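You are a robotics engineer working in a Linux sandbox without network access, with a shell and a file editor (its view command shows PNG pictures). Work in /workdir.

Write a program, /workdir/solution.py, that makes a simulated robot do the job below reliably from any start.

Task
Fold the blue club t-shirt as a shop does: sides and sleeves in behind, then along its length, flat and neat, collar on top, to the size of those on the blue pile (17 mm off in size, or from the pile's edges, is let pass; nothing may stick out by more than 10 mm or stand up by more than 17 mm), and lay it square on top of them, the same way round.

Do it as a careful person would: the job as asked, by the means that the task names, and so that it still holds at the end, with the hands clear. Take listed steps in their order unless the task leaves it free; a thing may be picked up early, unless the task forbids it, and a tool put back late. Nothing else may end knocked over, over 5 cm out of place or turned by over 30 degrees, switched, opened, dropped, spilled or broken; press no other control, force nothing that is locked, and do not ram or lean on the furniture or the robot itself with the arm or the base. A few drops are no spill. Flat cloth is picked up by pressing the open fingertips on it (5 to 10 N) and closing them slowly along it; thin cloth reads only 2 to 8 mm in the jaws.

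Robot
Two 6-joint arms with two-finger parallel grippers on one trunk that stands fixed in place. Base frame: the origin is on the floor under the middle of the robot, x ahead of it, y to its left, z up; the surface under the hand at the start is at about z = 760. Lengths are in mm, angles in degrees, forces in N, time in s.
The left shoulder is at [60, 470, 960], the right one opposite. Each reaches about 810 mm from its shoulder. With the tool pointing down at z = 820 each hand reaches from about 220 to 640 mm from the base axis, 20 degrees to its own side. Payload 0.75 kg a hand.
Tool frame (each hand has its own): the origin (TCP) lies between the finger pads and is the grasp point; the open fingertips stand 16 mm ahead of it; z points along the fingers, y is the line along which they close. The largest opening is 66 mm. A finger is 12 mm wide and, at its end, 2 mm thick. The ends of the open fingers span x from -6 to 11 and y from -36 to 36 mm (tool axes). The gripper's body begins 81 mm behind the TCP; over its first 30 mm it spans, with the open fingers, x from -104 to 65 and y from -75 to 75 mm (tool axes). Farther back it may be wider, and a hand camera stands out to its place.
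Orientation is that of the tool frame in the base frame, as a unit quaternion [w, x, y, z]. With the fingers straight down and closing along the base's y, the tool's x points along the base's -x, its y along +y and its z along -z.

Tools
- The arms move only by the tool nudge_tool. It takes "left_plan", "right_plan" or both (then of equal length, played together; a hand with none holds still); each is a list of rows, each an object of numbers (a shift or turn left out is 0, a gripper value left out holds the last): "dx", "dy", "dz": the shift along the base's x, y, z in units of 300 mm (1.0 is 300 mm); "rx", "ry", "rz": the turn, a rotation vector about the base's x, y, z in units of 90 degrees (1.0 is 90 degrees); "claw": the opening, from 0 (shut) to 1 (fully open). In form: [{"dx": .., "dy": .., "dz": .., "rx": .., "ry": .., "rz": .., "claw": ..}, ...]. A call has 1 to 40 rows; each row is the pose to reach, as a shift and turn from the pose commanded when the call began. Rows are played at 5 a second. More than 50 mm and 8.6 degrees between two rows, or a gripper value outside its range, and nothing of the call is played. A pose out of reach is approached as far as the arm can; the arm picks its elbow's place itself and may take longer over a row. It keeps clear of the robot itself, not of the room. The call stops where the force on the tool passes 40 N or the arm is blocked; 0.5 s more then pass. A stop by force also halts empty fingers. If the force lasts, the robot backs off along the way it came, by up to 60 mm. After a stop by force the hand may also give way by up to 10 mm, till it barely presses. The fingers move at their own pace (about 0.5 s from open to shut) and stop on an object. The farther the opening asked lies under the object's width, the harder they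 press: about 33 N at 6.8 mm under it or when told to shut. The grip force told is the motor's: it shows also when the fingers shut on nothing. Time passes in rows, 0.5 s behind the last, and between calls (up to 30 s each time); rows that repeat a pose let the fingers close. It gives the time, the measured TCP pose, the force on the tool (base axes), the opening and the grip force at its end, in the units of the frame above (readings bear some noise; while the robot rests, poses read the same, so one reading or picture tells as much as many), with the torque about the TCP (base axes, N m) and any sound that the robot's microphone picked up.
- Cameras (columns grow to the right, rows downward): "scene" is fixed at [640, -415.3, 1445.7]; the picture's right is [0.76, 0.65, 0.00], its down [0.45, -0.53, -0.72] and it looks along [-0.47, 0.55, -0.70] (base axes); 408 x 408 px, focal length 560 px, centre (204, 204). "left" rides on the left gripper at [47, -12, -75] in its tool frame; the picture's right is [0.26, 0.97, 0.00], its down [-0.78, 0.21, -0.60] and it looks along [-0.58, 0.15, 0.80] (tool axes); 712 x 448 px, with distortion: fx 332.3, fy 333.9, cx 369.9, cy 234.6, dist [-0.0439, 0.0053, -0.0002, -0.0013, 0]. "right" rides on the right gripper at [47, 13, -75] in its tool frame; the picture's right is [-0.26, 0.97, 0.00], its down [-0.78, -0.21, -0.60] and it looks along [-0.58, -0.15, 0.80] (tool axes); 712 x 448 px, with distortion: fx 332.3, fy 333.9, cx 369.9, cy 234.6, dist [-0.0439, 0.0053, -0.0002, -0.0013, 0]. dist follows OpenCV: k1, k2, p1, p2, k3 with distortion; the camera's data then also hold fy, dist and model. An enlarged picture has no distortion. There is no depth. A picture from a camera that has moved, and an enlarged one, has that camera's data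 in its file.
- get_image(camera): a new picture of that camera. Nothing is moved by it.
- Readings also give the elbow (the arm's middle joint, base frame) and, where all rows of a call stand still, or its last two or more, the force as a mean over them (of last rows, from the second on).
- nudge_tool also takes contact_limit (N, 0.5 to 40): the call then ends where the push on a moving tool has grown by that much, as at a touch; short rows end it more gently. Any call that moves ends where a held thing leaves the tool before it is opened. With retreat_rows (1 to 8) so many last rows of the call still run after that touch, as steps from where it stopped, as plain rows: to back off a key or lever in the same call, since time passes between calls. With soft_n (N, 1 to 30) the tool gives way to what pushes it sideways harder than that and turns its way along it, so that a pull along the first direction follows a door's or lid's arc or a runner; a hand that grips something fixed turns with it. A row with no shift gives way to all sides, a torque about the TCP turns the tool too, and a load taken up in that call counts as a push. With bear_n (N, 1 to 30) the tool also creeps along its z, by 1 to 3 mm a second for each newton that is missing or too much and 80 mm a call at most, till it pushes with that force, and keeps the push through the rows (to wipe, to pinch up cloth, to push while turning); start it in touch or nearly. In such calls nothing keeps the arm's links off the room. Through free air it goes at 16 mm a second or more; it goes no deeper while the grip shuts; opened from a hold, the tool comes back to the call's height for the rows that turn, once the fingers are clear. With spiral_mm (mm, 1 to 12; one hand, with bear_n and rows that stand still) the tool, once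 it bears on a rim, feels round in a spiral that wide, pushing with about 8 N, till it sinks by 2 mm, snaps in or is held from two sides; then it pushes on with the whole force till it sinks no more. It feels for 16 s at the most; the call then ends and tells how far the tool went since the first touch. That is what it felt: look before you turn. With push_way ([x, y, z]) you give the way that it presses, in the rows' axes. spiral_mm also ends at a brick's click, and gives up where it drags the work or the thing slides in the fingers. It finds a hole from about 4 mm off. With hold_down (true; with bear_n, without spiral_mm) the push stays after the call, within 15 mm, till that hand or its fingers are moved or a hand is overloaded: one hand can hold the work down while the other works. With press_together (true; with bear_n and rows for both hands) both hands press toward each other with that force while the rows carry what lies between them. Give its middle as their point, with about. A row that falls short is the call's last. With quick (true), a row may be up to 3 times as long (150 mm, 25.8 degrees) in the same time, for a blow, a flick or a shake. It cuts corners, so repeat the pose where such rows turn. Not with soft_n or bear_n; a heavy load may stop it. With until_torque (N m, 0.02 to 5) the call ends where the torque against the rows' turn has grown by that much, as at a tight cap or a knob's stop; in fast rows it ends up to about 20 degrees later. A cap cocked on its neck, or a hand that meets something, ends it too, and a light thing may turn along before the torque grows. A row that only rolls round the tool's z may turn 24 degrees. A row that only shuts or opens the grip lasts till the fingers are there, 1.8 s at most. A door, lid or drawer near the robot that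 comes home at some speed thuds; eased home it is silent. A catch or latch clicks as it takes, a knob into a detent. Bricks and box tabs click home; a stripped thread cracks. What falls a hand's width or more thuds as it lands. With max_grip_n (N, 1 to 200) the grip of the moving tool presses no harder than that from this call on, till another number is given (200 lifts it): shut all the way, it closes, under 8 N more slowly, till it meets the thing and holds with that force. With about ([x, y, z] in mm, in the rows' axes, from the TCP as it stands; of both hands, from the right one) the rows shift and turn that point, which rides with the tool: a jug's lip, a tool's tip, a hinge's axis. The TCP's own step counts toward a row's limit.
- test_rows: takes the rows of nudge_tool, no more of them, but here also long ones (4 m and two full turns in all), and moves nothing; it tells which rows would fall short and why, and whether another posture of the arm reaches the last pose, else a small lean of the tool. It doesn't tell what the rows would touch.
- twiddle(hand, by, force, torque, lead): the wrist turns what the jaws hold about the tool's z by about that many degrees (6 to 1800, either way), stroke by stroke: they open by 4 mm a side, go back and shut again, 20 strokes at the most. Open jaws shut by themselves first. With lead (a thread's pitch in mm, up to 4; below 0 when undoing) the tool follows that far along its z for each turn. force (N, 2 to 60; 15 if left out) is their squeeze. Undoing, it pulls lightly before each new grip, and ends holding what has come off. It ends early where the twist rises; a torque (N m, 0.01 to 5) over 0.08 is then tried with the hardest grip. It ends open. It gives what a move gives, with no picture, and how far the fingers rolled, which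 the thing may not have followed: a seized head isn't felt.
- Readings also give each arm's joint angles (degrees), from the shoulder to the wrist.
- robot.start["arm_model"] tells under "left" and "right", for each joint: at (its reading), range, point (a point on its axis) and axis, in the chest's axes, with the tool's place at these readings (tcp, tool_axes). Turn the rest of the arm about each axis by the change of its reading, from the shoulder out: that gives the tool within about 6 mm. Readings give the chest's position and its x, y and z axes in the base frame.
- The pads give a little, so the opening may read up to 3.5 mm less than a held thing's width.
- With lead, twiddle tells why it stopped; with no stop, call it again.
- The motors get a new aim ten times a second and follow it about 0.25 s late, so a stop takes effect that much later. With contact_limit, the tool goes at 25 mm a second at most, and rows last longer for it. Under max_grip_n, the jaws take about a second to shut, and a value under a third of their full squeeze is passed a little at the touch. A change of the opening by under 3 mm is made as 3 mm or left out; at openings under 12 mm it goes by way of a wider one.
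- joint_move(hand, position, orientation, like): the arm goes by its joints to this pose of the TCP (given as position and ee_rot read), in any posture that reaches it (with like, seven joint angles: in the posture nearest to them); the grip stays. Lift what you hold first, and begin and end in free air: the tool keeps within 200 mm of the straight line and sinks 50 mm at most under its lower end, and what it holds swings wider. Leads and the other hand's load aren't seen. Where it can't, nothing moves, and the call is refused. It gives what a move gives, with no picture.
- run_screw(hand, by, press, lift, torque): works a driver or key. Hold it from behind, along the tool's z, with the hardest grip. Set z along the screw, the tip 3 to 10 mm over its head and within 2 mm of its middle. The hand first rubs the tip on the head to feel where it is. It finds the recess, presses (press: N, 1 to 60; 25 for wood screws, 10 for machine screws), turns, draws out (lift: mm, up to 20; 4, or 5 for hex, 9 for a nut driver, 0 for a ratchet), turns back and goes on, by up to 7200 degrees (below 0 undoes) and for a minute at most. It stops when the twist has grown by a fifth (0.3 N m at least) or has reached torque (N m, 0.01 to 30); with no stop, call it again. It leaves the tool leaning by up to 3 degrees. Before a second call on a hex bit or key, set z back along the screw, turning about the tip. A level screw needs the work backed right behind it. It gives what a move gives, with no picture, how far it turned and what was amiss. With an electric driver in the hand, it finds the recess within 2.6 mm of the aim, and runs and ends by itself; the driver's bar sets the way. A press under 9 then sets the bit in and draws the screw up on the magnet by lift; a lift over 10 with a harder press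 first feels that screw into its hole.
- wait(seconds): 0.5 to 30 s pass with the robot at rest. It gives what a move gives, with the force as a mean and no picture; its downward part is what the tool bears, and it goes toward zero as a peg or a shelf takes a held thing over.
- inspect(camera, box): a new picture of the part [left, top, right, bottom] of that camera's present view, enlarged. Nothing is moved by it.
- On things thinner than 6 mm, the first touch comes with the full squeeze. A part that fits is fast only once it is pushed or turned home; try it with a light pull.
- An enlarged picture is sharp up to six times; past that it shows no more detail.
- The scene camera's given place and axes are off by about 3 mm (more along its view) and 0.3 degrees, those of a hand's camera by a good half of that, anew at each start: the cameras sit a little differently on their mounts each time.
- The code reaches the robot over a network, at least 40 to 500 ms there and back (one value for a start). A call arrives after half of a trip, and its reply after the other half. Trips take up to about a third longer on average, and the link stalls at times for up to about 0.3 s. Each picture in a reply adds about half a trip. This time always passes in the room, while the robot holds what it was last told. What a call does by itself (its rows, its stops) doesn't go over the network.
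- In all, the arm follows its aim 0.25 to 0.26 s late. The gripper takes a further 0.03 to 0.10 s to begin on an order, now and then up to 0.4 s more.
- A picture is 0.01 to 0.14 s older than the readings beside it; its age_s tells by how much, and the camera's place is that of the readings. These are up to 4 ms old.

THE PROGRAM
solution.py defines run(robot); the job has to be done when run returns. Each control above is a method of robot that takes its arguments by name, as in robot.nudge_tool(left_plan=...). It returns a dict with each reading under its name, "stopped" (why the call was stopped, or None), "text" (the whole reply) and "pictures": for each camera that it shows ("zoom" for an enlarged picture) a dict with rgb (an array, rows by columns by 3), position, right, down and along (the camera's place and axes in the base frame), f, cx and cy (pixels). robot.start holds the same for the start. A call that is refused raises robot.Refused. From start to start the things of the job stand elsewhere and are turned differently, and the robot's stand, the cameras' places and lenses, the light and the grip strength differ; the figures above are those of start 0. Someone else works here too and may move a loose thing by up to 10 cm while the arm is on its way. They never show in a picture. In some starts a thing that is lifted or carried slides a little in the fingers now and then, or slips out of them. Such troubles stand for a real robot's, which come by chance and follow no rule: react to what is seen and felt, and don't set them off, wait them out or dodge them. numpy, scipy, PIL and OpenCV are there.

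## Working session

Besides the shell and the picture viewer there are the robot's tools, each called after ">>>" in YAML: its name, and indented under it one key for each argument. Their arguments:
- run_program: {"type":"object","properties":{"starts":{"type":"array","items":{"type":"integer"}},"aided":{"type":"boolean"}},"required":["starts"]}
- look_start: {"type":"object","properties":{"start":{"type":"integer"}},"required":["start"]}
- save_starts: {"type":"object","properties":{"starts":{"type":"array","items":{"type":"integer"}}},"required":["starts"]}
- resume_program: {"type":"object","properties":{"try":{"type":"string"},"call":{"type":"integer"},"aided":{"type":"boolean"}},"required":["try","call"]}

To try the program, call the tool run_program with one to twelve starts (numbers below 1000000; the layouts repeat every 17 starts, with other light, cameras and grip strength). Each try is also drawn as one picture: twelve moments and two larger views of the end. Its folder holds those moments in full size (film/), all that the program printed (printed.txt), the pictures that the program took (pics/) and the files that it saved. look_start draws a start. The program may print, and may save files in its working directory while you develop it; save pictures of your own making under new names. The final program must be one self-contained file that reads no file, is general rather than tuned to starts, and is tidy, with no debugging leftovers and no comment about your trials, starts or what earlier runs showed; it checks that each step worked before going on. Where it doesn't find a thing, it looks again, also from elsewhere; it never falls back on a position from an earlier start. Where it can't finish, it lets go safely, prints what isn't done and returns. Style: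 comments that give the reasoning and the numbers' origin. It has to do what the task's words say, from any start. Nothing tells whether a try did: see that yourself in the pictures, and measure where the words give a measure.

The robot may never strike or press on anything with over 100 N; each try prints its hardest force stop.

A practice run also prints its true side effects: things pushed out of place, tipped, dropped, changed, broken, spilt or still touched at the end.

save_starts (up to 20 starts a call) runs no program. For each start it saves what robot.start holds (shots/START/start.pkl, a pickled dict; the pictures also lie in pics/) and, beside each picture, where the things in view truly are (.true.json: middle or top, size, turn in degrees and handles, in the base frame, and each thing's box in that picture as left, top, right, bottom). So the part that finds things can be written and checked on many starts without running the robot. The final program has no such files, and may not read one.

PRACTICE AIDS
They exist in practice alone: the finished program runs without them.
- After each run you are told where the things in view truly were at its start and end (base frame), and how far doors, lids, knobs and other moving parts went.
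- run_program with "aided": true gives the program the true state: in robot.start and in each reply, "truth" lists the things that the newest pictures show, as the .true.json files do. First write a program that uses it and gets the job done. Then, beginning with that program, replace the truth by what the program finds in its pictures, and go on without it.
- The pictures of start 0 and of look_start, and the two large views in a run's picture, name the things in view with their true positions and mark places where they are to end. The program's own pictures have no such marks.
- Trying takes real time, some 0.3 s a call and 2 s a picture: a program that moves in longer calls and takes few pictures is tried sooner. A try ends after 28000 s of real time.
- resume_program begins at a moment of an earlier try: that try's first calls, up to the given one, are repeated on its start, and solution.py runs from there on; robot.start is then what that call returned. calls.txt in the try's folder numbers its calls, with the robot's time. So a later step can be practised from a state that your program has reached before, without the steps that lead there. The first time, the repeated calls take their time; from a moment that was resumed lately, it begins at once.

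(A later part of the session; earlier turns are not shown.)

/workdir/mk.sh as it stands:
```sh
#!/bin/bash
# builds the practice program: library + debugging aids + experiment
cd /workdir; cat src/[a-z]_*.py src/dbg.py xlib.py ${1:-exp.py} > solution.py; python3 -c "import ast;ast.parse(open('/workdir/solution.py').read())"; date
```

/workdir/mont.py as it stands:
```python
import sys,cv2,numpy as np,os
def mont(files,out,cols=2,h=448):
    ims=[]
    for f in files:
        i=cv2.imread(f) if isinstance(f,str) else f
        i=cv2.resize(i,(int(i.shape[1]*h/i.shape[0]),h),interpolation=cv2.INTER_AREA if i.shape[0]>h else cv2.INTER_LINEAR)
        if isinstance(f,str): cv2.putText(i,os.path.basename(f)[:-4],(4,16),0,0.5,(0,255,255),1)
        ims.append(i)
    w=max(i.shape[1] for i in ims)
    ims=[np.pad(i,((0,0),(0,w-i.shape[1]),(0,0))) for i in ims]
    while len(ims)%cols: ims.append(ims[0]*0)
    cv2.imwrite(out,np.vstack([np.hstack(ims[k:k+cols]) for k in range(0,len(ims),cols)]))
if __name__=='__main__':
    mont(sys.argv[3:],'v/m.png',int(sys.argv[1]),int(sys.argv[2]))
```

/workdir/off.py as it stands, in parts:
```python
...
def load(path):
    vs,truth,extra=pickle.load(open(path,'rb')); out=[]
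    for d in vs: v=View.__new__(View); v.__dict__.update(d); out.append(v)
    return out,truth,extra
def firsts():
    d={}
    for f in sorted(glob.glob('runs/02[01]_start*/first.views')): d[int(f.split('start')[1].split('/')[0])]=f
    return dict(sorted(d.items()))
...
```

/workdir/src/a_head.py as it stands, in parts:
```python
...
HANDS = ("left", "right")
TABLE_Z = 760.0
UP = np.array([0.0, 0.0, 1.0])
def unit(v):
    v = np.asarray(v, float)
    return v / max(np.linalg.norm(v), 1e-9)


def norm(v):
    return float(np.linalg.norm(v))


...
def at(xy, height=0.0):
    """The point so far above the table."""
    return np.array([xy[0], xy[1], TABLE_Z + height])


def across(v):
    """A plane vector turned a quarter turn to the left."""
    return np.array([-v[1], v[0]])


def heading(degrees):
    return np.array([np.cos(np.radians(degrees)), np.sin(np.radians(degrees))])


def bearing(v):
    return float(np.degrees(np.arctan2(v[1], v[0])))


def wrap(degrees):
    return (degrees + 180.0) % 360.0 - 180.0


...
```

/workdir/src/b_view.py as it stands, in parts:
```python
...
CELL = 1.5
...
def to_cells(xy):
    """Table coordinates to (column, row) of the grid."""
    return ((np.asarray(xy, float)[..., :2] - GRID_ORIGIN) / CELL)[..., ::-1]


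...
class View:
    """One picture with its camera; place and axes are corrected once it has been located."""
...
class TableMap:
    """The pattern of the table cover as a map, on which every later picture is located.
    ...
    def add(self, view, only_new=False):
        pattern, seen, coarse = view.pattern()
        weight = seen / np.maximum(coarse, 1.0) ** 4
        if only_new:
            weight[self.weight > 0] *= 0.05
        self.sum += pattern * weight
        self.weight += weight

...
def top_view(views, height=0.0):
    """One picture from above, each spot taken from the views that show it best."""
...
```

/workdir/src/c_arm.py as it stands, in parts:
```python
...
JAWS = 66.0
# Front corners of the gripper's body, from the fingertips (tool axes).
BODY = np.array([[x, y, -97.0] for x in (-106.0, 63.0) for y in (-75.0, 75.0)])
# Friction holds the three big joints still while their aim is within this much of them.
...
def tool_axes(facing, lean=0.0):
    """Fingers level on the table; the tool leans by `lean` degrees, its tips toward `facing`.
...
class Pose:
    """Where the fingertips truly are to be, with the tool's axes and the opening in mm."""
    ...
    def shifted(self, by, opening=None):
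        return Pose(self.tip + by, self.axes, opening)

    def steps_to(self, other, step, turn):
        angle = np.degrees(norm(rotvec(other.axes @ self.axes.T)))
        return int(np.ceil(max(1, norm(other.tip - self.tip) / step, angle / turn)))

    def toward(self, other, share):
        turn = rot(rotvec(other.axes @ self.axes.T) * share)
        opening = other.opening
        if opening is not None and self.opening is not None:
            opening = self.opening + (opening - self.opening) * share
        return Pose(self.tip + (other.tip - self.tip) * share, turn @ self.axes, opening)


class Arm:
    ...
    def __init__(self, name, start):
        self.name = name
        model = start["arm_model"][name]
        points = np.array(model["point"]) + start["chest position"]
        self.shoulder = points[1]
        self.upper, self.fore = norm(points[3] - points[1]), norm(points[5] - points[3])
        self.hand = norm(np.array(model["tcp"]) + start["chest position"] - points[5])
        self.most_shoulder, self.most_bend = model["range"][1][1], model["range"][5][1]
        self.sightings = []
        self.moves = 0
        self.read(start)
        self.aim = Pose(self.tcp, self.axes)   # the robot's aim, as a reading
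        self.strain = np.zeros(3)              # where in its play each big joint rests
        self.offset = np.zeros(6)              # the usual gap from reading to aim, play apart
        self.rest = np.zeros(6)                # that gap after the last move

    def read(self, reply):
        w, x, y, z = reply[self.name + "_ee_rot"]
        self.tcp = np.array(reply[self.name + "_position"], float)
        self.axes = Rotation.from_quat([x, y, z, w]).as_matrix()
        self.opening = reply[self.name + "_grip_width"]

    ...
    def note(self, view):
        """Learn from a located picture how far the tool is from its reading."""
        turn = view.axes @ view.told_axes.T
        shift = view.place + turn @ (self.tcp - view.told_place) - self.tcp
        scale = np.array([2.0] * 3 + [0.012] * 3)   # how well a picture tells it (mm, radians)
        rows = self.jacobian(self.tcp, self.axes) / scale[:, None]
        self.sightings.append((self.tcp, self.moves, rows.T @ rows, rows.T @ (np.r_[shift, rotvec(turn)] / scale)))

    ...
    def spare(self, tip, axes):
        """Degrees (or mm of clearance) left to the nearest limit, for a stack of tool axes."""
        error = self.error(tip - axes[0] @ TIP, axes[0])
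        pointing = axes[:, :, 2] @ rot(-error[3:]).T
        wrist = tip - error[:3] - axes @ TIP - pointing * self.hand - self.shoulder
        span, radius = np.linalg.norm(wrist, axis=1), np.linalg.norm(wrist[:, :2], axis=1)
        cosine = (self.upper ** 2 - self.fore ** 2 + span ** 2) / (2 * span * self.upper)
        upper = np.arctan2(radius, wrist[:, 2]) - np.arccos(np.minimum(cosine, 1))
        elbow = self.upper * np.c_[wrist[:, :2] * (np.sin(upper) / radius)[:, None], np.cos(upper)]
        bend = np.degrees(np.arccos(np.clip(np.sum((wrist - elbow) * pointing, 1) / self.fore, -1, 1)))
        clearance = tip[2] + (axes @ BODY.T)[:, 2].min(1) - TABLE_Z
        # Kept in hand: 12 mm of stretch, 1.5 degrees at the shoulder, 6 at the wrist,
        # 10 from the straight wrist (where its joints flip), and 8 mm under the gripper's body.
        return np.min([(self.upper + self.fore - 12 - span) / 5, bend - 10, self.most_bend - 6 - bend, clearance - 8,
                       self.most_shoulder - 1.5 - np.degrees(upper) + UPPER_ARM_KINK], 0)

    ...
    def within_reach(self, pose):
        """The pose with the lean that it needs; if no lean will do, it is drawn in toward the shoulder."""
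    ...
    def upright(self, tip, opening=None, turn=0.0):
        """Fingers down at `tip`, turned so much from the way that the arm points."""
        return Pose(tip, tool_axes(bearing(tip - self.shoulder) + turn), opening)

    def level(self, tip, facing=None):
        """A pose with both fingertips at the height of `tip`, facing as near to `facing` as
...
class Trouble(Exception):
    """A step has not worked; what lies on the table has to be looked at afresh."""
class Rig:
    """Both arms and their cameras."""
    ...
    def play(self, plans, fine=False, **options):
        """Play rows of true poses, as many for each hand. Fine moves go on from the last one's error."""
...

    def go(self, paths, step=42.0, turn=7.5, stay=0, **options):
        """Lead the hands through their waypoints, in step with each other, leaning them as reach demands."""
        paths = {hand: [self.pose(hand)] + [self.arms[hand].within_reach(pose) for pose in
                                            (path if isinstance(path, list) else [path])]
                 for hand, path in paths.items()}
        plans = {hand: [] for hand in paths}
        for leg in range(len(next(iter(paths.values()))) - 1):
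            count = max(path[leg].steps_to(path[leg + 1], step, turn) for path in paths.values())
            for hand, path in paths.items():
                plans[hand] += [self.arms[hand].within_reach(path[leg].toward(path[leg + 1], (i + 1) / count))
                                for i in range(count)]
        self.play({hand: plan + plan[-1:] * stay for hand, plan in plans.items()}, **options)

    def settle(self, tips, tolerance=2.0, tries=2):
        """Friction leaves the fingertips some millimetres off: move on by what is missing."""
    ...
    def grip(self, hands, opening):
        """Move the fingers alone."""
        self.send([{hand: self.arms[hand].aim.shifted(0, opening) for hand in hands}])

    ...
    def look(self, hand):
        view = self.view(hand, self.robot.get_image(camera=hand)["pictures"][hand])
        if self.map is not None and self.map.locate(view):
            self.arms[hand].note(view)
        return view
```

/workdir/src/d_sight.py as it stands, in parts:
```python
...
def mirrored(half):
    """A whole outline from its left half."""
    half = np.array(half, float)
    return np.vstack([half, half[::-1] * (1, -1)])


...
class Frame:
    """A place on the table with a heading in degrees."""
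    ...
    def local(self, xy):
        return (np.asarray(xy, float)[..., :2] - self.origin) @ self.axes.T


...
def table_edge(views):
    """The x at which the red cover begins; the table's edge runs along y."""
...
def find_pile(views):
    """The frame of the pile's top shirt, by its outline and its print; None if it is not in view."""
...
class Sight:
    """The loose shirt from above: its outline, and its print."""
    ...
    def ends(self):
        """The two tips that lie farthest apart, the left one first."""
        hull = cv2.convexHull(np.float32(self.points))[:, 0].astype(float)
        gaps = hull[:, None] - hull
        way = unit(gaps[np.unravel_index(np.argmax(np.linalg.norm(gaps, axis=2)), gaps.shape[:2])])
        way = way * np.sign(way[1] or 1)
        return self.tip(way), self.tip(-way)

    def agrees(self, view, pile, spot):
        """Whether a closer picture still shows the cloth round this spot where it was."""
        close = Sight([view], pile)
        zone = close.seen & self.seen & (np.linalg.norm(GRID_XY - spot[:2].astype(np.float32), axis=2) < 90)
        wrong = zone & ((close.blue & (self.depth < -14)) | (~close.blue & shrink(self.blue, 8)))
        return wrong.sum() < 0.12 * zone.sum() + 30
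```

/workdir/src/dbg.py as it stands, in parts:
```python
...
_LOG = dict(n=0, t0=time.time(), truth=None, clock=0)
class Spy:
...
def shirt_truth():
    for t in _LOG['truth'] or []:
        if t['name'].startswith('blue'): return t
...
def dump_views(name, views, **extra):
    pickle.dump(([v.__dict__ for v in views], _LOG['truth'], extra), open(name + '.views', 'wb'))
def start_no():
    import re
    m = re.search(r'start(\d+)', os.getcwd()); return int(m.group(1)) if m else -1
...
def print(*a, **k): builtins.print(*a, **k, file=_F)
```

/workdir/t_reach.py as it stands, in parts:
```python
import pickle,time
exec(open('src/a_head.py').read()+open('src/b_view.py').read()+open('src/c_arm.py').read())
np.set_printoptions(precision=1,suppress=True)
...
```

View /workdir/v/m.png

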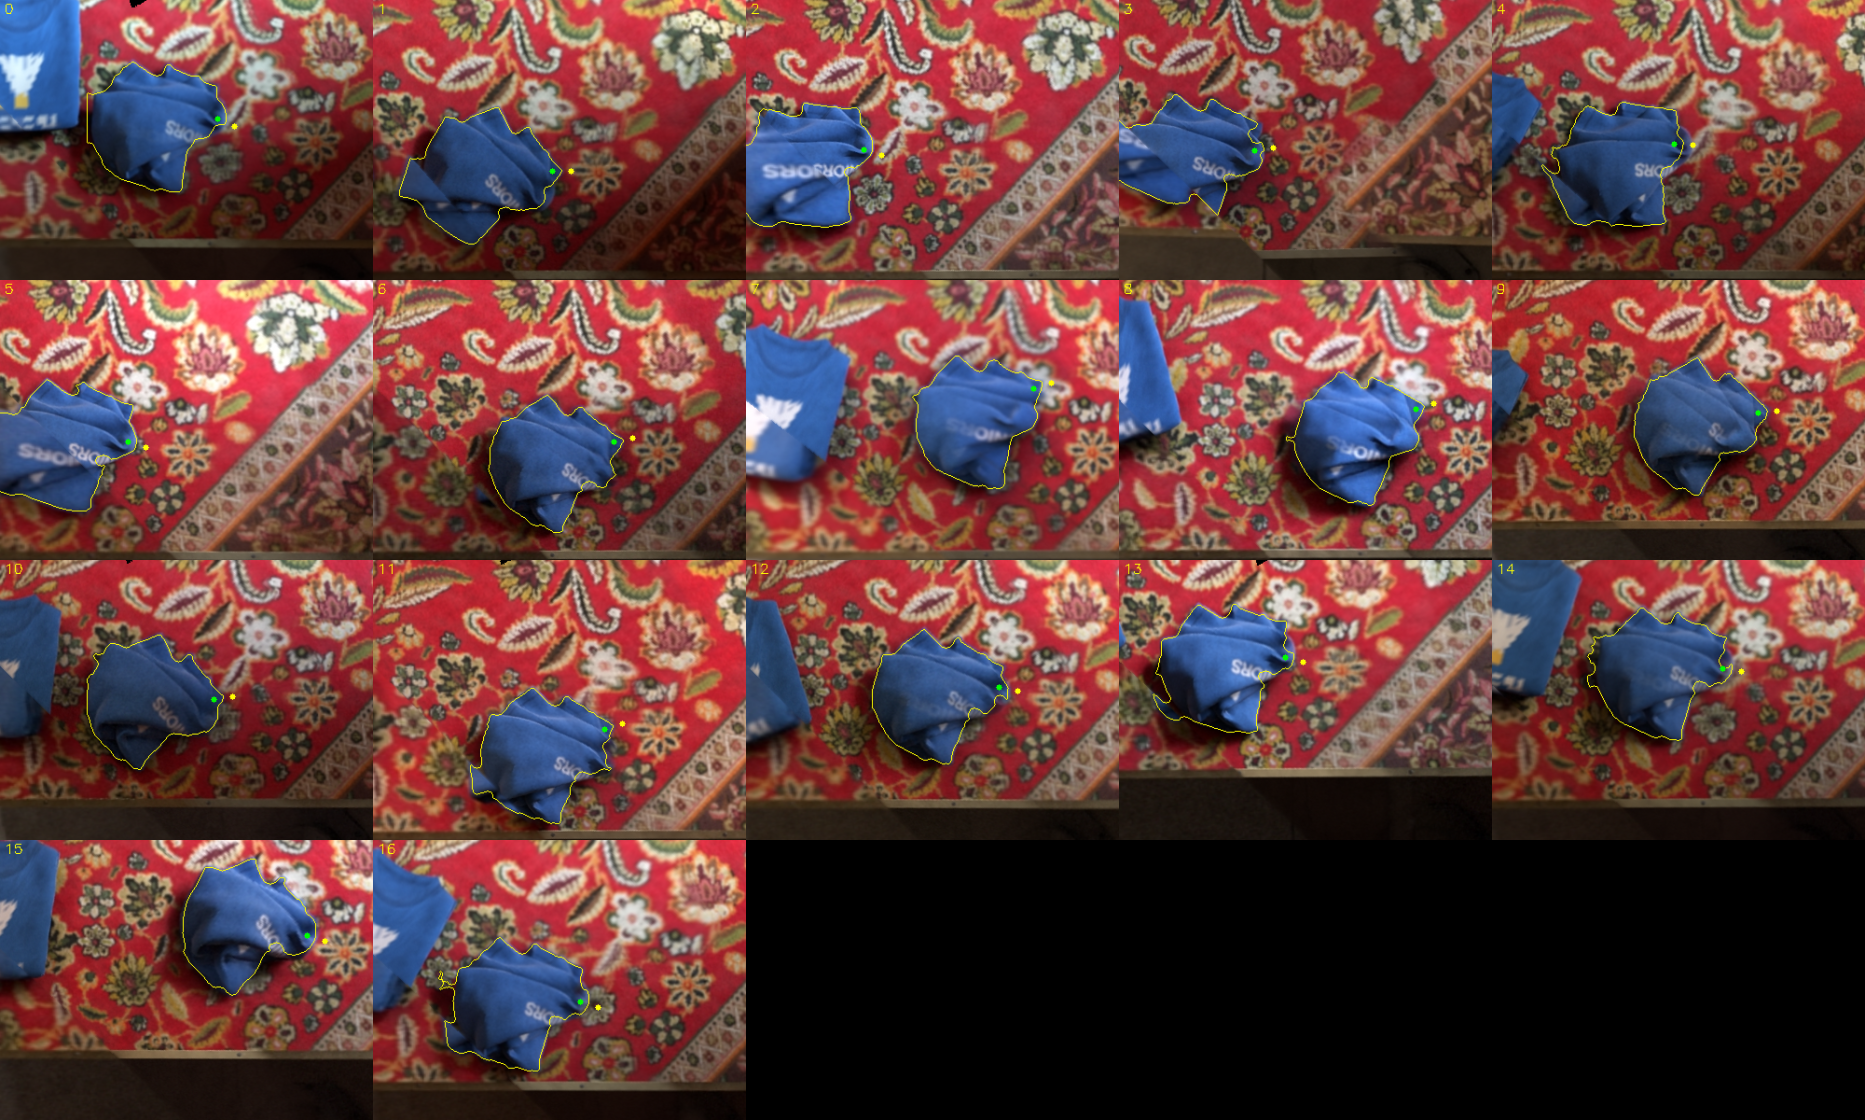

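```bash
cd /workdir && cat > t3.py <<'E'
exec(open('off.py').read())
for k,f in firsts().items():
    V,T,ex=load(f); pile=find_pile(V[-2:]+V[3:5]); e=table_edge(V)
    C=pile(mirrored([(-111,90),(111,90)]))
    print(k,'edge',e,'pile',pile.origin,'rel',round(pile.origin[0]-e),'ang',round(wrap(pile.angle)),'right corners',C[2],C[3],[ (t['name'],t['centre'][:2]) for t in T if 'shirt' not in t['name']])
E
python3 t3.py
```

```text
0 edge 294.0 pile [568.2 215.2] rel 274 ang 0 right corners [679.6 125.7] [457.6 124.7] []
1 edge 241.5 pile [441.7 361.2] rel 200 ang 29 right corners [582.6 337.1] [389.  228.3] []
2 edge 243.0 pile [499.5 414.7] rel 256 ang 25 right corners [638.3 380.7] [437.6 285.9] []
3 edge 283.5 pile [432.7 396.2] rel 149 ang 1 right corners [544.5 307.1] [322.5 305.2] []
4 edge 244.5 pile [464.9 292. ] rel 220 ang -28 right corners [521.  160.6] [324.7 264.2] []
5 edge 243.0 pile [489.  452.2] rel 246 ang 4 right corners [605.9 370.1] [384.4 354.8] []
6 edge 243.0 pile [423.4 359.4] rel 180 ang -2 right corners [531.6 266. ] [309.7 272.8] []
7 edge 243.0 pile [474. 196.] rel 231 ang -14 right corners [559.8  81.7] [344.4 135.7] []
8 edge 244.5 pile [513.8 263.7] rel 269 ang 17 right corners [646.  209.3] [433.3 145.7] []
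9 edge 292.5 pile [471.2 309.7] rel 179 ang -24 right corners [535.4 182. ] [333.  273.2] []
10 edge 295.5 pile [500.8 252.5] rel 205 ang -6 right corners [602.6 152.2] [381.6 173.7] []
11 edge 241.5 pile [479.9 356.8] rel 238 ang 14 right corners [609.4 296.5] [394.1 242.6] []
12 edge 294.0 pile [482.5 259.7] rel 189 ang 19 right corners [616.3 209.6] [405.8 139.1] []
13 edge 342.0 pile [586.3 357. ] rel 244 ang 26 right corners [725.5 324.5] [525.7 227.6] []
14 edge 292.5 pile [572.  222.4] rel 279 ang -16 right corners [653.1 104.8] [440.1 167.3] []
15 edge 342.0 pile [559.4 255.3] rel 217 ang -6 right corners [660.5 154.3] [439.7 177.3] []
16 edge 291.0 pile [524.9 239.2] rel 234 ang -27 right corners [583.9 109.1] [385.4 208.3] []
```

```bash
cd /workdir && python3 - <<'E'
s=open('src/c_arm.py').read()
s=s.replace('''# Front corners of the gripper's body, from the fingertips (tool axes).
BODY = np.array([[x, y, -97.0] for x in (-106.0, 63.0) for y in (-75.0, 75.0)])''','''# The front rim of the gripper's body, from the fingertips (tool axes).
BODY = np.array([[x, y, -97.0] for x in (-106.0, -20.0, 63.0) for y in (-75.0, 0.0, 75.0)])''')
s=s.replace('''        self.sightings = []
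        self.moves = 0''','''        self.sightings = []
        self.moves = 0
        self.pile = None                       # the frame of the one thing that stands in the way''')
s=s.replace('''        clearance = tip[2] + (axes @ BODY.T)[:, 2].min(1) - TABLE_Z
''','''        body = tip + np.swapaxes(axes @ BODY.T, 1, 2)
        if self.pile is not None:
            over = np.abs(self.pile.local(body)) < (PILE_LENGTH / 2 + 25, PILE_WIDTH / 2 + 25)
            body[..., 2] -= PILE_TOP * over.all(2)
        clearance = body[..., 2].min(1) - TABLE_Z
''')
s=s.replace('''    def go(self, paths, step=42.0, turn=7.5, stay=0, **options):
        """Lead the hands through their waypoints, in step with each other, leaning them as reach demands."""
        paths = {hand: [self.pose(hand)] + [self.arms[hand].within_reach(pose) for pose in
                                            (path if isinstance(path, list) else [path])]
                 for hand, path in paths.items()}
        plans = {hand: [] for hand in paths}
        for leg in range(len(next(iter(paths.values()))) - 1):
            count = max(path[leg].steps_to(path[leg + 1], step, turn) for path in paths.values())
            for hand, path in paths.items():
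                plans[hand] += [self.arms[hand].within_reach(path[leg].toward(path[leg + 1], (i + 1) / count))
                                for i in range(count)]
        self.play({hand: plan + plan[-1:] * stay for hand, plan in plans.items()}, **options)
''','''    def reachable(self, poses, linked):
        """The poses as the arms can take them. Linked hands hold one cloth: where one falls short, both give way."""
        for _ in range(3):
            near = {hand: self.arms[hand].within_reach(pose) for hand, pose in poses.items()}
            short = max((near[hand].tip - poses[hand].tip for hand in poses), key=norm)
            if not linked or norm(short) < 1:
                break
            poses = {hand: pose.shifted(short, pose.opening) for hand, pose in poses.items()}
        return near

    def go(self, *waypoints, step=42.0, turn=7.5, stay=0, linked=False):
        """Lead the hands through waypoints (each a pose for every hand), leaning them as reach demands."""
        last, rows = {hand: self.pose(hand) for hand in waypoints[0]}, []
        for poses in waypoints:
            poses = self.reachable(poses, linked)
            count = max(last[hand].steps_to(poses[hand], step, turn) for hand in poses)
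            rows += [self.reachable({hand: last[hand].toward(poses[hand], (i + 1) / count) for hand in poses}, linked)
                     for i in range(count)]
            last = poses
        self.play({hand: [row[hand] for row in rows + rows[-1:] * stay] for hand in last})
''')
open('src/c_arm.py','w').write(s)
E
cat > src/e_cloth.py <<'E'

# ---------------------------------------------------------------- handling cloth

# Hand poses (x, y, height, facing, lean) whose pictures together show the whole work place,
# and those that show the pile's side of the table.
OVER_SHIRT = {"left": (370, 170, 410, -60, 10), "right": (332, -410, 435, 108, -12)}
OVER_PILE = {"left": (290, 400, 420, -15, -4), "right": (374, -300, 400, 10, -8)}


def outlook(places, ahead=0.0):
    return {hand: Pose(at((x + ahead, y), height), tool_axes(facing, lean), JAWS)
            for hand, (x, y, height, facing, lean) in places.items()}


class Bench:
    """The table with the pile on it, and the plain moves of work with cloth."""

    def __init__(self, robot):
        self.rig = rig = Rig(robot)
        pictures = robot.start["pictures"]
        views = [View(pictures["scene"], "scene")] + [rig.view(hand, pictures[hand]) for hand in HANDS]
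        for places in (OVER_PILE, OVER_SHIRT):
            rig.go(outlook(places))
            views += [rig.look(hand) for hand in HANDS]
        rig.map = TableMap(views)
        for hand, view in zip(HANDS, views[-2:]):
            rig.arms[hand].note(view)
        self.edge = table_edge(views)
        self.set_pile(find_pile(views[-4:]))
        self.sight = Sight(views[-2:], self.pile)

    def set_pile(self, frame):
        self.pile = frame
        for arm in self.rig.arms.values():
            arm.pile = frame

    def survey(self):
        """Look at the shirt from above with both hands."""
        self.rig.go(outlook(OVER_SHIRT, max(0.0, self.edge - 240)))
        views = [self.rig.look(hand) for hand in HANDS]
        for view in views:
            if view.located:
                self.rig.map.add(view, only_new=True)
        self.sight = Sight(views, self.pile)
        return self.sight

    def stance(self, hand, spot, ridge):
        """The pose that pinches up a ridge of this direction (degrees) at a spot, or None if out of reach."""
        arm = self.rig.arms[hand]
        straight = bearing(spot - arm.shoulder[:2])
        return arm.level(at(spot), straight + wrap(2 * (ridge - straight)) / 2)

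    def pinch(self, poses, opening=36.0, height=2.0):
        """Pick up the cloth at these poses; a free hand keeps out of the way."""
        rig = self.rig
        if None in poses.values():
            raise Trouble("the cloth is out of reach")
        rig.go({**outlook(OVER_PILE), **{hand: pose.shifted(UP * 70, JAWS) for hand, pose in poses.items()}})
        for hand, pose in poses.items():
            if not self.sight.agrees(rig.look(hand), self.pile, pose.tip):
                raise Trouble("the shirt has been moved")
        rig.go({hand: pose.shifted(UP * (height + 26), opening) for hand, pose in poses.items()})
        for above in (20.0, 0.0):
            rig.settle({hand: pose.tip + UP * (height + above) for hand, pose in poses.items()}, tries=1)
        rig.grip(poses, 0.0)
        self.check_hold(poses)

    def check_hold(self, hands):
        for hand in hands:
            if self.rig.arms[hand].opening < 0.7:   # empty jaws read 0, two layers of cloth about 2
                raise Trouble("the %s hand holds no cloth" % hand)

    def let_go(self, hands, opening=30.0):
        self.rig.grip(hands, opening)
        self.rig.go({hand: self.rig.pose(hand).shifted(UP * 90) for hand in hands})

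    def facing(self, hand):
        """The way that the ridge between the jaws runs."""
        return bearing(-across(self.rig.pose(hand).axes[:2, 1]))

    def lay_line(self, start, end):
        """Hang the shirt from the right hand and lay it in a line: its farthest corner comes to lie free."""
        rig, arm = self.rig, self.rig.arms["right"]
        here = rig.pose("right").tip
        rig.go(*({"right": arm.upright(tip)} for tip in (here + UP * 100, at(start, 540))), stay=3)
        self.check_hold(["right"])
        rig.go(*({"right": arm.upright(tip)} for tip in (at(start, 510), at(end + unit(start - end) * 70, 30), at(end, 18))))
        self.let_go(["right"])


class Hold:
    """The shirt in both hands. Their poses follow from the left hand's place and the way to the right hand."""

    def __init__(self, bench, stretch):
        self.bench, self.rig = bench, bench.rig
        self.left, right = (self.rig.pose(hand).tip[:2] for hand in HANDS)
        self.way, self.span = bearing(right - self.left), norm(right - self.left) + stretch
        self.ridges = {hand: bench.facing(hand) - self.way for hand in HANDS}

    def poses(self, left, way, height):
        tips = {"left": at(left, height), "right": at(left + heading(way) * self.span, height)}
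        poses = {}
        for hand, tip in tips.items():
            arm = self.rig.arms[hand]
            turn = wrap(way + self.ridges[hand] - bearing(tip - arm.shoulder))
            poses[hand] = arm.upright(tip, None, np.clip(turn, -120, 120))
        return poses

    def move(self, *places, **options):
        self.rig.go(*(self.poses(*place) for place in places), linked=True, **options)
        self.bench.check_hold(HANDS)

    def lay(self, end, way, toward, depth, drag=30.0):
        """Hang the shirt, `depth` long, and lay it down behind the hands, which end at `end`.

        Toward the robot the side that faces the robot goes down, away from it up.
        """
        draw = across(heading(way)) * (-1 if toward else 1)
        start = end - draw * (depth + drag)
        self.move((self.left, self.way, 70), (start, way, depth + 35), stay=3)
        self.move((start, way, depth + 10), (end - draw * drag, way, 32), (end, way, 20), step=30)
        self.bench.let_go(HANDS)
E
cat > xlib.py <<'E'
def pile_truth():
    T=sorted([t for t in _LOG['truth'] or [] if t['name'].startswith('folded')],key=lambda t:-t['centre'][2])
    return [(np.array(t['centre'][:2]),t['yaw']+90,t['tilt'],t['centre'][2]) for t in T]
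def snapshot(b,name,marks=(),lines=(),state=True):
    """top picture + views + resumable state"""
    s=b.sight; t=shirt_truth()
    tm=(t['own_corners']+[t['neck']]) if t else []
    if t: print(name,'truth',np.array(tm).tolist(),'top',t['top_z'],'open',t['lies_open'])
    im,_=top_view(s.views,6); im=np.ascontiguousarray(im[...,::-1])
    for c in cv2.findContours(s.cloth.astype(np.uint8),cv2.RETR_EXTERNAL,cv2.CHAIN_APPROX_SIMPLE)[0]: cv2.polylines(im,[c],True,(0,255,255),1)
    for l in lines: cv2.polylines(im,[np.int32(np.round(to_cells(np.array(l))))],True,(255,0,255),1)
    for k,p in enumerate(tm): cv2.circle(im,tuple(np.int32(np.round(to_cells(np.array(p))))),3,[(0,255,0),(0,255,255),(255,0,255),(255,255,0),(255,255,255)][k%5],-1)
    for p in marks: cv2.drawMarker(im,tuple(np.int32(np.round(to_cells(np.array(p))))),(0,0,255),cv2.MARKER_CROSS,9,2)
    r0=int((b.edge-70-150)/CELL); im=np.ascontiguousarray(im[r0:r0+400,110:760][::-1,::-1])
    cv2.putText(im,f"{start_no()} {name} e={b.edge:.0f} t={_LOG['clock']:.0f}",(4,392),0,0.6,(0,255,255),1)
    cv2.imwrite(name+'.png',im)
    dump_views(name,s.views,edge=b.edge,pile=(b.pile.origin,b.pile.angle))
    if state:
        rig=b.rig
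        d=dict(sum=rig.map.sum,weight=rig.map.weight,model=_LOG['model'],calls=_LOG.get('calls',0),edge=b.edge,pile=(b.pile.origin,b.pile.angle),views=[v.__dict__ for v in s.views],truth=_LOG['truth'],
               arms={h:dict(a.__dict__,aim=a.aim.__dict__,pile=None) for h,a in rig.arms.items()})
        pickle.dump(d,open(name+'.pkl','wb')); print('state',name,'after call',d['calls'])
def new_bench(robot,path=None,cls=None):
    robot=Spy(robot); cls=cls or Bench
    if path is None:
        _LOG['model']={k:robot.start[k] for k in ('arm_model','chest position')}
        return cls(robot)
    d=pickle.load(open(path,'rb')); _LOG['model']=d['model']; _LOG['calls']=d['calls']; _LOG['truth']=d['truth']
    st=dict(robot.start)
    if 'left_position' not in st: st=dict(robot.wait(seconds=0.5))
    st.update(d['model']); robot.start=st
    b=cls.__new__(cls); b.rig=rig=Rig(robot); b.edge=d['edge']
    rig.map=TableMap.__new__(TableMap); rig.map.sum,rig.map.weight=d['sum'],d['weight']
    for h,a in d['arms'].items(): rig.arms[h].__dict__.update(a); rig.arms[h].aim=Pose(**a['aim'])
    b.set_pile(Frame(*d['pile'])); V=[]
    for x in d['views']: v=View.__new__(View); v.__dict__.update(x); V.append(v)
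    b.sight=Sight(V,b.pile)
    return b
E
cat > exp.py <<'E'
def attempt(b,f):
    for k in range(3):
        try: return f()
        except Trouble as e:
            print('TROUBLE',e); b.let_go(HANDS,JAWS); b.survey(); snapshot(b,'trouble%d'%_LOG['calls'],state=False)
def run(robot):
    b=new_bench(robot); e=b.edge; snapshot(b,'s0',state=False)
    def line1():
        p,o=b.sight.tip(heading(-90),18)
        b.pinch({'right':b.stance('right',p,bearing(o))},opening=44,height=4)
        b.lay_line(np.array([e+150,40.]),np.array([e+150,-510.]))
    attempt(b,line1); b.survey(); snapshot(b,'s1')
    def line2():
        p,o=b.sight.ends()[0]
        b.pinch({'right':b.stance('right',p,bearing(o))})
        b.lay_line(np.array([e+200,-540.]),np.array([e+150,20.]))
    attempt(b,line2); b.survey(); snapshot(b,'s2')
    def spread():
        E=b.sight.ends(); print('ends',E,norm(E[0][0]-E[1][0]))
        b.pinch({h:b.stance(h,p,bearing(o)) for h,(p,o) in zip(HANDS,E)})
        Hold(b,10).lay(np.array([e+285,15.]),-65,False,335)
    attempt(b,spread); b.survey(); snapshot(b,'s3')
E
./mk.sh
```

```text
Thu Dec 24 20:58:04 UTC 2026
```

>>> run_program:
  starts: [0,1,3,5,7,8,9,12,13,14,15,16]
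  aided: true

```text
start 0: the program ran to its end; ended at 107 s after 46 calls; force stops 0; side effects: none; picture: runs/023_start0/film.png
truly, at the start (base frame, mm): blue club t-shirt middle [469.0, 9.0, 782.0], its own corners (two of the hem, then the upper outer ends) [[516.0, 38.0, 763.0], [466.0, 3.0, 762.0], [429.0, 66.0, 761.0], [527.0, -99.0, 762.0]], the middle of its top edge [428.0, -32.0, 762.0], 22% lying open; folded club t-shirt middle [572.0, 216.0, 791.0], turned -89.0 degrees; folded club t-shirt middle [582.0, 219.0, 770.0], turned -92.0 degrees
truly, at the end (base frame, mm): blue club t-shirt middle [598.0, -239.0, 767.0], its own corners (two of the hem, then the upper outer ends) [[792.0, -438.0, 772.0], [604.0, -320.0, 762.0], [601.0, 34.0, 766.0], [464.0, -429.0, 769.0]], the middle of its top edge [440.0, -167.0, 762.0], 66% lying open; folded club t-shirt middle [572.0, 216.0, 791.0], turned -89.0 degrees; folded club t-shirt middle [582.0, 219.0, 770.0], turned -92.0 degrees

start 1: the program ran to its end; ended at 108 s after 46 calls; force stops 0; side effects: none; picture: runs/023_start1/film.png
truly, at the start (base frame, mm): blue club t-shirt middle [395.0, 77.0, 782.0], its own corners (two of the hem, then the upper outer ends) [[450.0, 80.0, 763.0], [389.0, 73.0, 762.0], [389.0, 147.0, 761.0], [392.0, -46.0, 761.0]], the middle of its top edge [340.0, 62.0, 762.0], 22% lying open; folded club t-shirt middle [445.0, 362.0, 791.0], turned -61.0 degrees; folded club t-shirt middle [451.0, 366.0, 770.0], turned -64.0 degrees
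truly, at the end (base frame, mm): blue club t-shirt middle [526.0, -255.0, 766.0], its own corners (two of the hem, then the upper outer ends) [[742.0, -447.0, 766.0], [476.0, -327.0, 776.0], [527.0, 18.0, 768.0], [396.0, -448.0, 773.0]], the middle of its top edge [367.0, -192.0, 762.0], 70% lying open; folded club t-shirt middle [445.0, 362.0, 791.0], turned -61.0 degrees

start 3: the program ran to its end; ended at 104 s after 46 calls; force stops 0; side effects: none; picture: runs/023_start3/film.png
truly, at the start (base frame, mm): blue club t-shirt middle [435.0, 150.0, 782.0], its own corners (two of the hem, then the upper outer ends) [[485.0, 175.0, 763.0], [431.0, 145.0, 762.0], [401.0, 211.0, 761.0], [481.0, 36.0, 762.0]], the middle of its top edge [390.0, 114.0, 762.0], 22% lying open; folded club t-shirt middle [452.0, 416.0, 791.0], turned -92.0 degrees; folded club t-shirt middle [462.0, 417.0, 770.0], turned -94.0 degrees
truly, at the end (base frame, mm): blue club t-shirt middle [556.0, -245.0, 767.0], its own corners (two of the hem, then the upper outer ends) [[776.0, -415.0, 765.0], [490.0, -326.0, 777.0], [577.0, 27.0, 766.0], [420.0, -432.0, 768.0]], the middle of its top edge [411.0, -168.0, 762.0], 64% lying open

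start 5: the program ran to its end; ended at 123 s after 71 calls; force stops 0; side effects: none; picture: runs/023_start5/film.png
truly, at the start (base frame, mm): blue club t-shirt middle [409.0, 146.0, 782.0], its own corners (two of the hem, then the upper outer ends) [[457.0, 174.0, 763.0], [406.0, 140.0, 762.0], [371.0, 204.0, 761.0], [464.0, 36.0, 762.0]], the middle of its top edge [367.0, 107.0, 762.0], 22% lying open; folded club t-shirt middle [492.0, 453.0, 791.0], turned -86.0 degrees; folded club t-shirt middle [504.0, 459.0, 770.0], turned -89.0 degrees
truly, at the end (base frame, mm): blue club t-shirt middle [400.0, -261.0, 771.0], its own corners (two of the hem, then the upper outer ends) [[475.0, -502.0, 766.0], [441.0, -280.0, 764.0], [395.0, 17.0, 771.0], [455.0, -427.0, 763.0]], the middle of its top edge [437.0, -186.0, 762.0], 42% lying open

start 7: the program ran to its end; ended at 116 s after 46 calls; force stops 0; side effects: none; picture: runs/023_start7/film.png
truly, at the start (base frame, mm): blue club t-shirt middle [445.0, -115.0, 782.0], its own corners (two of the hem, then the upper outer ends) [[493.0, -87.0, 763.0], [442.0, -121.0, 762.0], [407.0, -57.0, 761.0], [501.0, -225.0, 762.0]], the middle of its top edge [403.0, -154.0, 762.0], 22% lying open; folded club t-shirt middle [476.0, 192.0, 791.0], turned -103.0 degrees; folded club t-shirt middle [485.0, 191.0, 770.0], turned -106.0 degrees
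truly, at the end (base frame, mm): blue club t-shirt middle [526.0, -254.0, 765.0], its own corners (two of the hem, then the upper outer ends) [[735.0, -458.0, 763.0], [482.0, -319.0, 762.0], [520.0, 26.0, 772.0], [385.0, -441.0, 771.0]], the middle of its top edge [370.0, -181.0, 762.0], 70% lying open; folded club t-shirt middle [476.0, 192.0, 791.0], turned -103.0 degrees; folded club t-shirt middle [485.0, 191.0, 770.0], turned -106.0 degrees

start 8: the program ran to its end; ended at 143 s after 57 calls; force stops 0; side effects: none; picture: runs/023_start8/film.png
truly, at the start (base frame, mm): blue club t-shirt middle [418.0, -125.0, 782.0], its own corners (two of the hem, then the upper outer ends) [[468.0, -101.0, 763.0], [414.0, -131.0, 762.0], [385.0, -63.0, 761.0], [464.0, -239.0, 762.0]], the middle of its top edge [373.0, -161.0, 762.0], 22% lying open; folded club t-shirt middle [517.0, 263.0, 791.0], turned -73.0 degrees; folded club t-shirt middle [527.0, 274.0, 770.0], turned -76.0 degrees
truly, at the end (base frame, mm): blue club t-shirt middle [508.0, -244.0, 767.0], its own corners (two of the hem, then the upper outer ends) [[715.0, -433.0, 774.0], [464.0, -304.0, 763.0], [512.0, 24.0, 761.0], [368.0, -431.0, 766.0]], the middle of its top edge [364.0, -166.0, 762.0], 64% lying open; folded club t-shirt middle [517.0, 263.0, 791.0], turned -73.0 degrees

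start 9: the program ran to its end; ended at 161 s after 83 calls; force stops 0; side effects: none; picture: runs/023_start9/film.png
truly, at the start (base frame, mm): blue club t-shirt middle [441.0, -71.0, 782.0], its own corners (two of the hem, then the upper outer ends) [[494.0, -59.0, 763.0], [435.0, -76.0, 762.0], [422.0, -4.0, 761.0], [459.0, -193.0, 762.0]], the middle of its top edge [388.0, -96.0, 762.0], 22% lying open; folded club t-shirt middle [474.0, 309.0, 791.0], turned -114.0 degrees; folded club t-shirt middle [483.0, 314.0, 770.0], turned -116.0 degrees
truly, at the end (base frame, mm): blue club t-shirt middle [440.0, -244.0, 775.0], its own corners (two of the hem, then the upper outer ends) [[487.0, -466.0, 762.0], [493.0, -232.0, 762.0], [435.0, 32.0, 764.0], [417.0, -417.0, 761.0]], the middle of its top edge [421.0, -205.0, 762.0], 37% lying open; folded club t-shirt middle [474.0, 309.0, 791.0], turned -114.0 degrees; folded club t-shirt middle [483.0, 314.0, 770.0], turned -116.0 degrees

start 12: the program ran to its end; ended at 121 s after 46 calls; force stops 0; side effects: none; picture: runs/023_start12/film.png
truly, at the start (base frame, mm): blue club t-shirt middle [456.0, -50.0, 782.0], its own corners (two of the hem, then the upper outer ends) [[507.0, -28.0, 763.0], [451.0, -55.0, 762.0], [425.0, 13.0, 761.0], [495.0, -166.0, 762.0]], the middle of its top edge [409.0, -83.0, 762.0], 22% lying open; folded club t-shirt middle [488.0, 257.0, 791.0], turned -72.0 degrees; folded club t-shirt middle [497.0, 267.0, 770.0], turned -74.0 degrees
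truly, at the end (base frame, mm): blue club t-shirt middle [579.0, -242.0, 766.0], its own corners (two of the hem, then the upper outer ends) [[782.0, -447.0, 762.0], [533.0, -314.0, 762.0], [586.0, 35.0, 764.0], [435.0, -427.0, 767.0]], the middle of its top edge [425.0, -166.0, 762.0], 70% lying open; folded club t-shirt middle [488.0, 257.0, 791.0], turned -72.0 degrees; folded club t-shirt middle [497.0, 267.0, 770.0], turned -74.0 degrees

start 13: the program ran to its end; ended at 109 s after 46 calls; force stops 0; side effects: none; picture: runs/023_start13/film.png
truly, at the start (base frame, mm): blue club t-shirt middle [498.0, 87.0, 782.0], its own corners (two of the hem, then the upper outer ends) [[543.0, 119.0, 763.0], [495.0, 80.0, 762.0], [455.0, 141.0, 761.0], [563.0, -18.0, 762.0]], the middle of its top edge [460.0, 44.0, 762.0], 22% lying open; folded club t-shirt middle [594.0, 359.0, 791.0], turned -64.0 degrees; folded club t-shirt middle [601.0, 364.0, 770.0], turned -67.0 degrees
truly, at the end (base frame, mm): blue club t-shirt middle [599.0, -255.0, 767.0], its own corners (two of the hem, then the upper outer ends) [[807.0, -445.0, 772.0], [547.0, -325.0, 761.0], [607.0, 16.0, 773.0], [478.0, -448.0, 775.0]], the middle of its top edge [453.0, -190.0, 762.0], 66% lying open

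start 14: the program ran to its end; ended at 135 s after 71 calls; force stops 0; side effects: none; picture: runs/023_start14/film.png
truly, at the start (base frame, mm): blue club t-shirt middle [490.0, -12.0, 782.0], its own corners (two of the hem, then the upper outer ends) [[539.0, 14.0, 763.0], [486.0, -18.0, 762.0], [454.0, 48.0, 761.0], [539.0, -125.0, 762.0]], the middle of its top edge [446.0, -49.0, 762.0], 22% lying open; folded club t-shirt middle [577.0, 222.0, 791.0], turned -107.0 degrees; folded club t-shirt middle [587.0, 223.0, 770.0], turned -109.0 degrees
truly, at the end (base frame, mm): blue club t-shirt middle [454.0, -265.0, 772.0], its own corners (two of the hem, then the upper outer ends) [[440.0, -483.0, 766.0], [427.0, -335.0, 779.0], [426.0, 7.0, 784.0], [536.0, -445.0, 778.0]], the middle of its top edge [397.0, -252.0, 773.0], 39% lying open; folded club t-shirt middle [577.0, 222.0, 791.0], turned -107.0 degrees; folded club t-shirt middle [587.0, 223.0, 770.0], turned -109.0 degrees

start 15: the program ran to its end; ended at 135 s after 57 calls; force stops 0; side effects: none; picture: runs/023_start15/film.png
truly, at the start (base frame, mm): blue club t-shirt middle [538.0, -133.0, 782.0], its own corners (two of the hem, then the upper outer ends) [[593.0, -128.0, 763.0], [532.0, -137.0, 762.0], [529.0, -63.0, 761.0], [539.0, -256.0, 762.0]], the middle of its top edge [483.0, -150.0, 762.0], 22% lying open; folded club t-shirt middle [566.0, 253.0, 791.0], turned -95.0 degrees; folded club t-shirt middle [576.0, 251.0, 770.0], turned -98.0 degrees
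truly, at the end (base frame, mm): blue club t-shirt middle [620.0, -264.0, 766.0], its own corners (two of the hem, then the upper outer ends) [[805.0, -444.0, 776.0], [761.0, -306.0, 762.0], [595.0, 16.0, 764.0], [489.0, -463.0, 769.0]], the middle of its top edge [454.0, -204.0, 762.0], 73% lying open; folded club t-shirt middle [566.0, 253.0, 791.0], turned -95.0 degrees; folded club t-shirt middle [576.0, 251.0, 770.0], turned -98.0 degrees

start 16: the program ran to its end; ended at 163 s after 71 calls; force stops 0; side effects: none; picture: runs/023_start16/film.png
truly, at the start (base frame, mm): blue club t-shirt middle [414.0, 24.0, 782.0], its own corners (two of the hem, then the upper outer ends) [[463.0, 50.0, 763.0], [410.0, 18.0, 762.0], [378.0, 84.0, 761.0], [464.0, -88.0, 762.0]], the middle of its top edge [370.0, -13.0, 762.0], 22% lying open; folded club t-shirt middle [532.0, 238.0, 791.0], turned -116.0 degrees; folded club t-shirt middle [541.0, 242.0, 770.0], turned -119.0 degrees
truly, at the end (base frame, mm): blue club t-shirt middle [450.0, -253.0, 771.0], its own corners (two of the hem, then the upper outer ends) [[497.0, -494.0, 763.0], [496.0, -292.0, 769.0], [438.0, 20.0, 775.0], [485.0, -420.0, 763.0]], the middle of its top edge [494.0, -202.0, 764.0], 42% lying open; folded club t-shirt middle [532.0, 238.0, 791.0], turned -116.0 degrees; folded club t-shirt middle [541.0, 242.0, 770.0], turned -119.0 degrees
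```

```bash
cd /workdir; grep -H "TROUBLE\|^ends" runs/023_*/log.txt | cut -c1-260; python3 mont.py 4 300 runs/023_*/s3.png; cp v/m.png v/m3.png;  python3 mont.py 4 300 runs/023_*/s2.png
```

```text
runs/023_start0/log.txt:ends ((array([456.8,  24.8]), array([-0.2,  1. ])), (array([ 499. , -442.1]), array([ 0.4, -0.9]))) 468.80234453925897
runs/023_start1/log.txt:ends ((array([386.7,  21.5]), array([0., 1.])), (array([ 537.8, -449.7]), array([ 0.4, -0.9]))) 494.8591333311424
runs/023_start12/log.txt:ends ((array([450.4,  -0.7]), array([0.3, 1. ])), (array([ 427. , -464.3]), array([-0.3, -1. ]))) 464.25518895405287
runs/023_start13/log.txt:ends ((array([500.5,   8. ]), array([0.1, 1. ])), (array([ 552. , -471.9]), array([ 0.3, -1. ]))) 482.7241309606634
runs/023_start14/log.txt:ends ((array([442. ,  12.5]), array([0., 1.])), (array([ 431.7, -462.7]), array([ 0.2, -1. ]))) 475.2885063019839
runs/023_start14/log.txt:TROUBLE the left hand holds no cloth
runs/023_start14/log.txt:ends ((array([429.8,  -2.5]), array([-0.1,  1. ])), (array([ 434. , -461.3]), array([ 0.3, -1. ]))) 458.88284827180985
runs/023_start14/log.txt:TROUBLE the left hand holds no cloth
runs/023_start14/log.txt:ends ((array([429.8,  -2.5]), array([-0.1,  1. ])), (array([ 433.9, -461.3]), array([ 0.3, -1. ]))) 458.89089203337517
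runs/023_start14/log.txt:TROUBLE the left hand holds no cloth
runs/023_start15/log.txt:TROUBLE the right hand holds no cloth
runs/023_start15/log.txt:ends ((array([500.5,  21.5]), array([0.1, 1. ])), (array([ 600.6, -453.6]), array([ 0.5, -0.8]))) 485.5313800706037
runs/023_start16/log.txt:ends ((array([438.9,  11.2]), array([0.2, 1. ])), (array([ 489.7, -471.8]), array([ 0.2, -1. ]))) 485.6670081612914
runs/023_start16/log.txt:TROUBLE the left hand holds no cloth
runs/023_start16/log.txt:ends ((array([438.9,  11.2]), array([0.2, 1. ])), (array([ 489.7, -471.8]), array([ 0.2, -1. ]))) 485.6740302347292
runs/023_start16/log.txt:TROUBLE the left hand holds no cloth
runs/023_start16/log.txt:ends ((array([438.8,  11.2]), array([0.2, 1. ])), (array([ 489.7, -471.8]), array([ 0.2, -1. ]))) 485.68393658072023
runs/023_start16/log.txt:TROUBLE the left hand holds no cloth
runs/023_start3/log.txt:ends ((array([446.9,  15.6]), array([0.2, 1. ])), (array([ 575.2, -426.2]), array([ 0.7, -0.7]))) 460.02139539013825
runs/023_start5/log.txt:ends ((array([392.8,   3.6]), array([0.2, 1. ])), (array([ 467.1, -482.3]), array([ 0.2, -1. ]))) 491.5779672005775
runs/023_start5/log.txt:TROUBLE the left hand holds no cloth
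runs/023_start5/log.txt:ends ((array([391.7,   3.6]), array([0.1, 1. ])), (array([ 467.4, -482.2]), array([ 0.2, -1. ]))) 491.66072085695697
runs/023_start5/log.txt:TROUBLE the left hand holds no cloth
runs/023_start5/log.txt:ends ((array([392.8,   3.7]), array([0.2, 1. ])), (array([ 467.2, -482.3]), array([ 0.2, -1. ]))) 491.58906040085145
runs/023_start5/log.txt:TROUBLE the left hand holds no cloth
runs/023_start7/log.txt:ends ((array([395.8,   9.5]), array([0., 1.])), (array([ 480.5, -472.3]), array([ 0.4, -0.9]))) 489.21239116291446
runs/023_start8/log.txt:TROUBLE the right hand holds no cloth
runs/023_start8/log.txt:ends ((array([388.2,  15.5]), array([0., 1.])), (array([ 465.2, -441. ]), array([ 0.4, -0.9]))) 462.93119575463686
runs/023_start9/log.txt:TROUBLE the right hand holds no cloth
runs/023_start9/log.txt:ends ((array([436.2,  17. ]), array([0., 1.])), (array([ 484.4, -449.1]), array([ 0.2, -1. ]))) 468.6251088016162
runs/023_start9/log.txt:TROUBLE the left hand holds no cloth
runs/023_start9/log.txt:ends ((array([436.1,  17. ]), array([0., 1.])), (array([ 484.4, -449.1]), array([ 0.2, -1. ]))) 468.62840965014715
runs/023_start9/log.txt:TROUBLE the left hand holds no cloth
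runs/023_start9/log.txt:ends ((array([436.1,  17. ]), array([0., 1.])), (array([ 484.4, -449.1]), array([ 0.2, -1. ]))) 468.6309851358187
runs/023_start9/log.txt:TROUBLE the left hand holds no cloth
```

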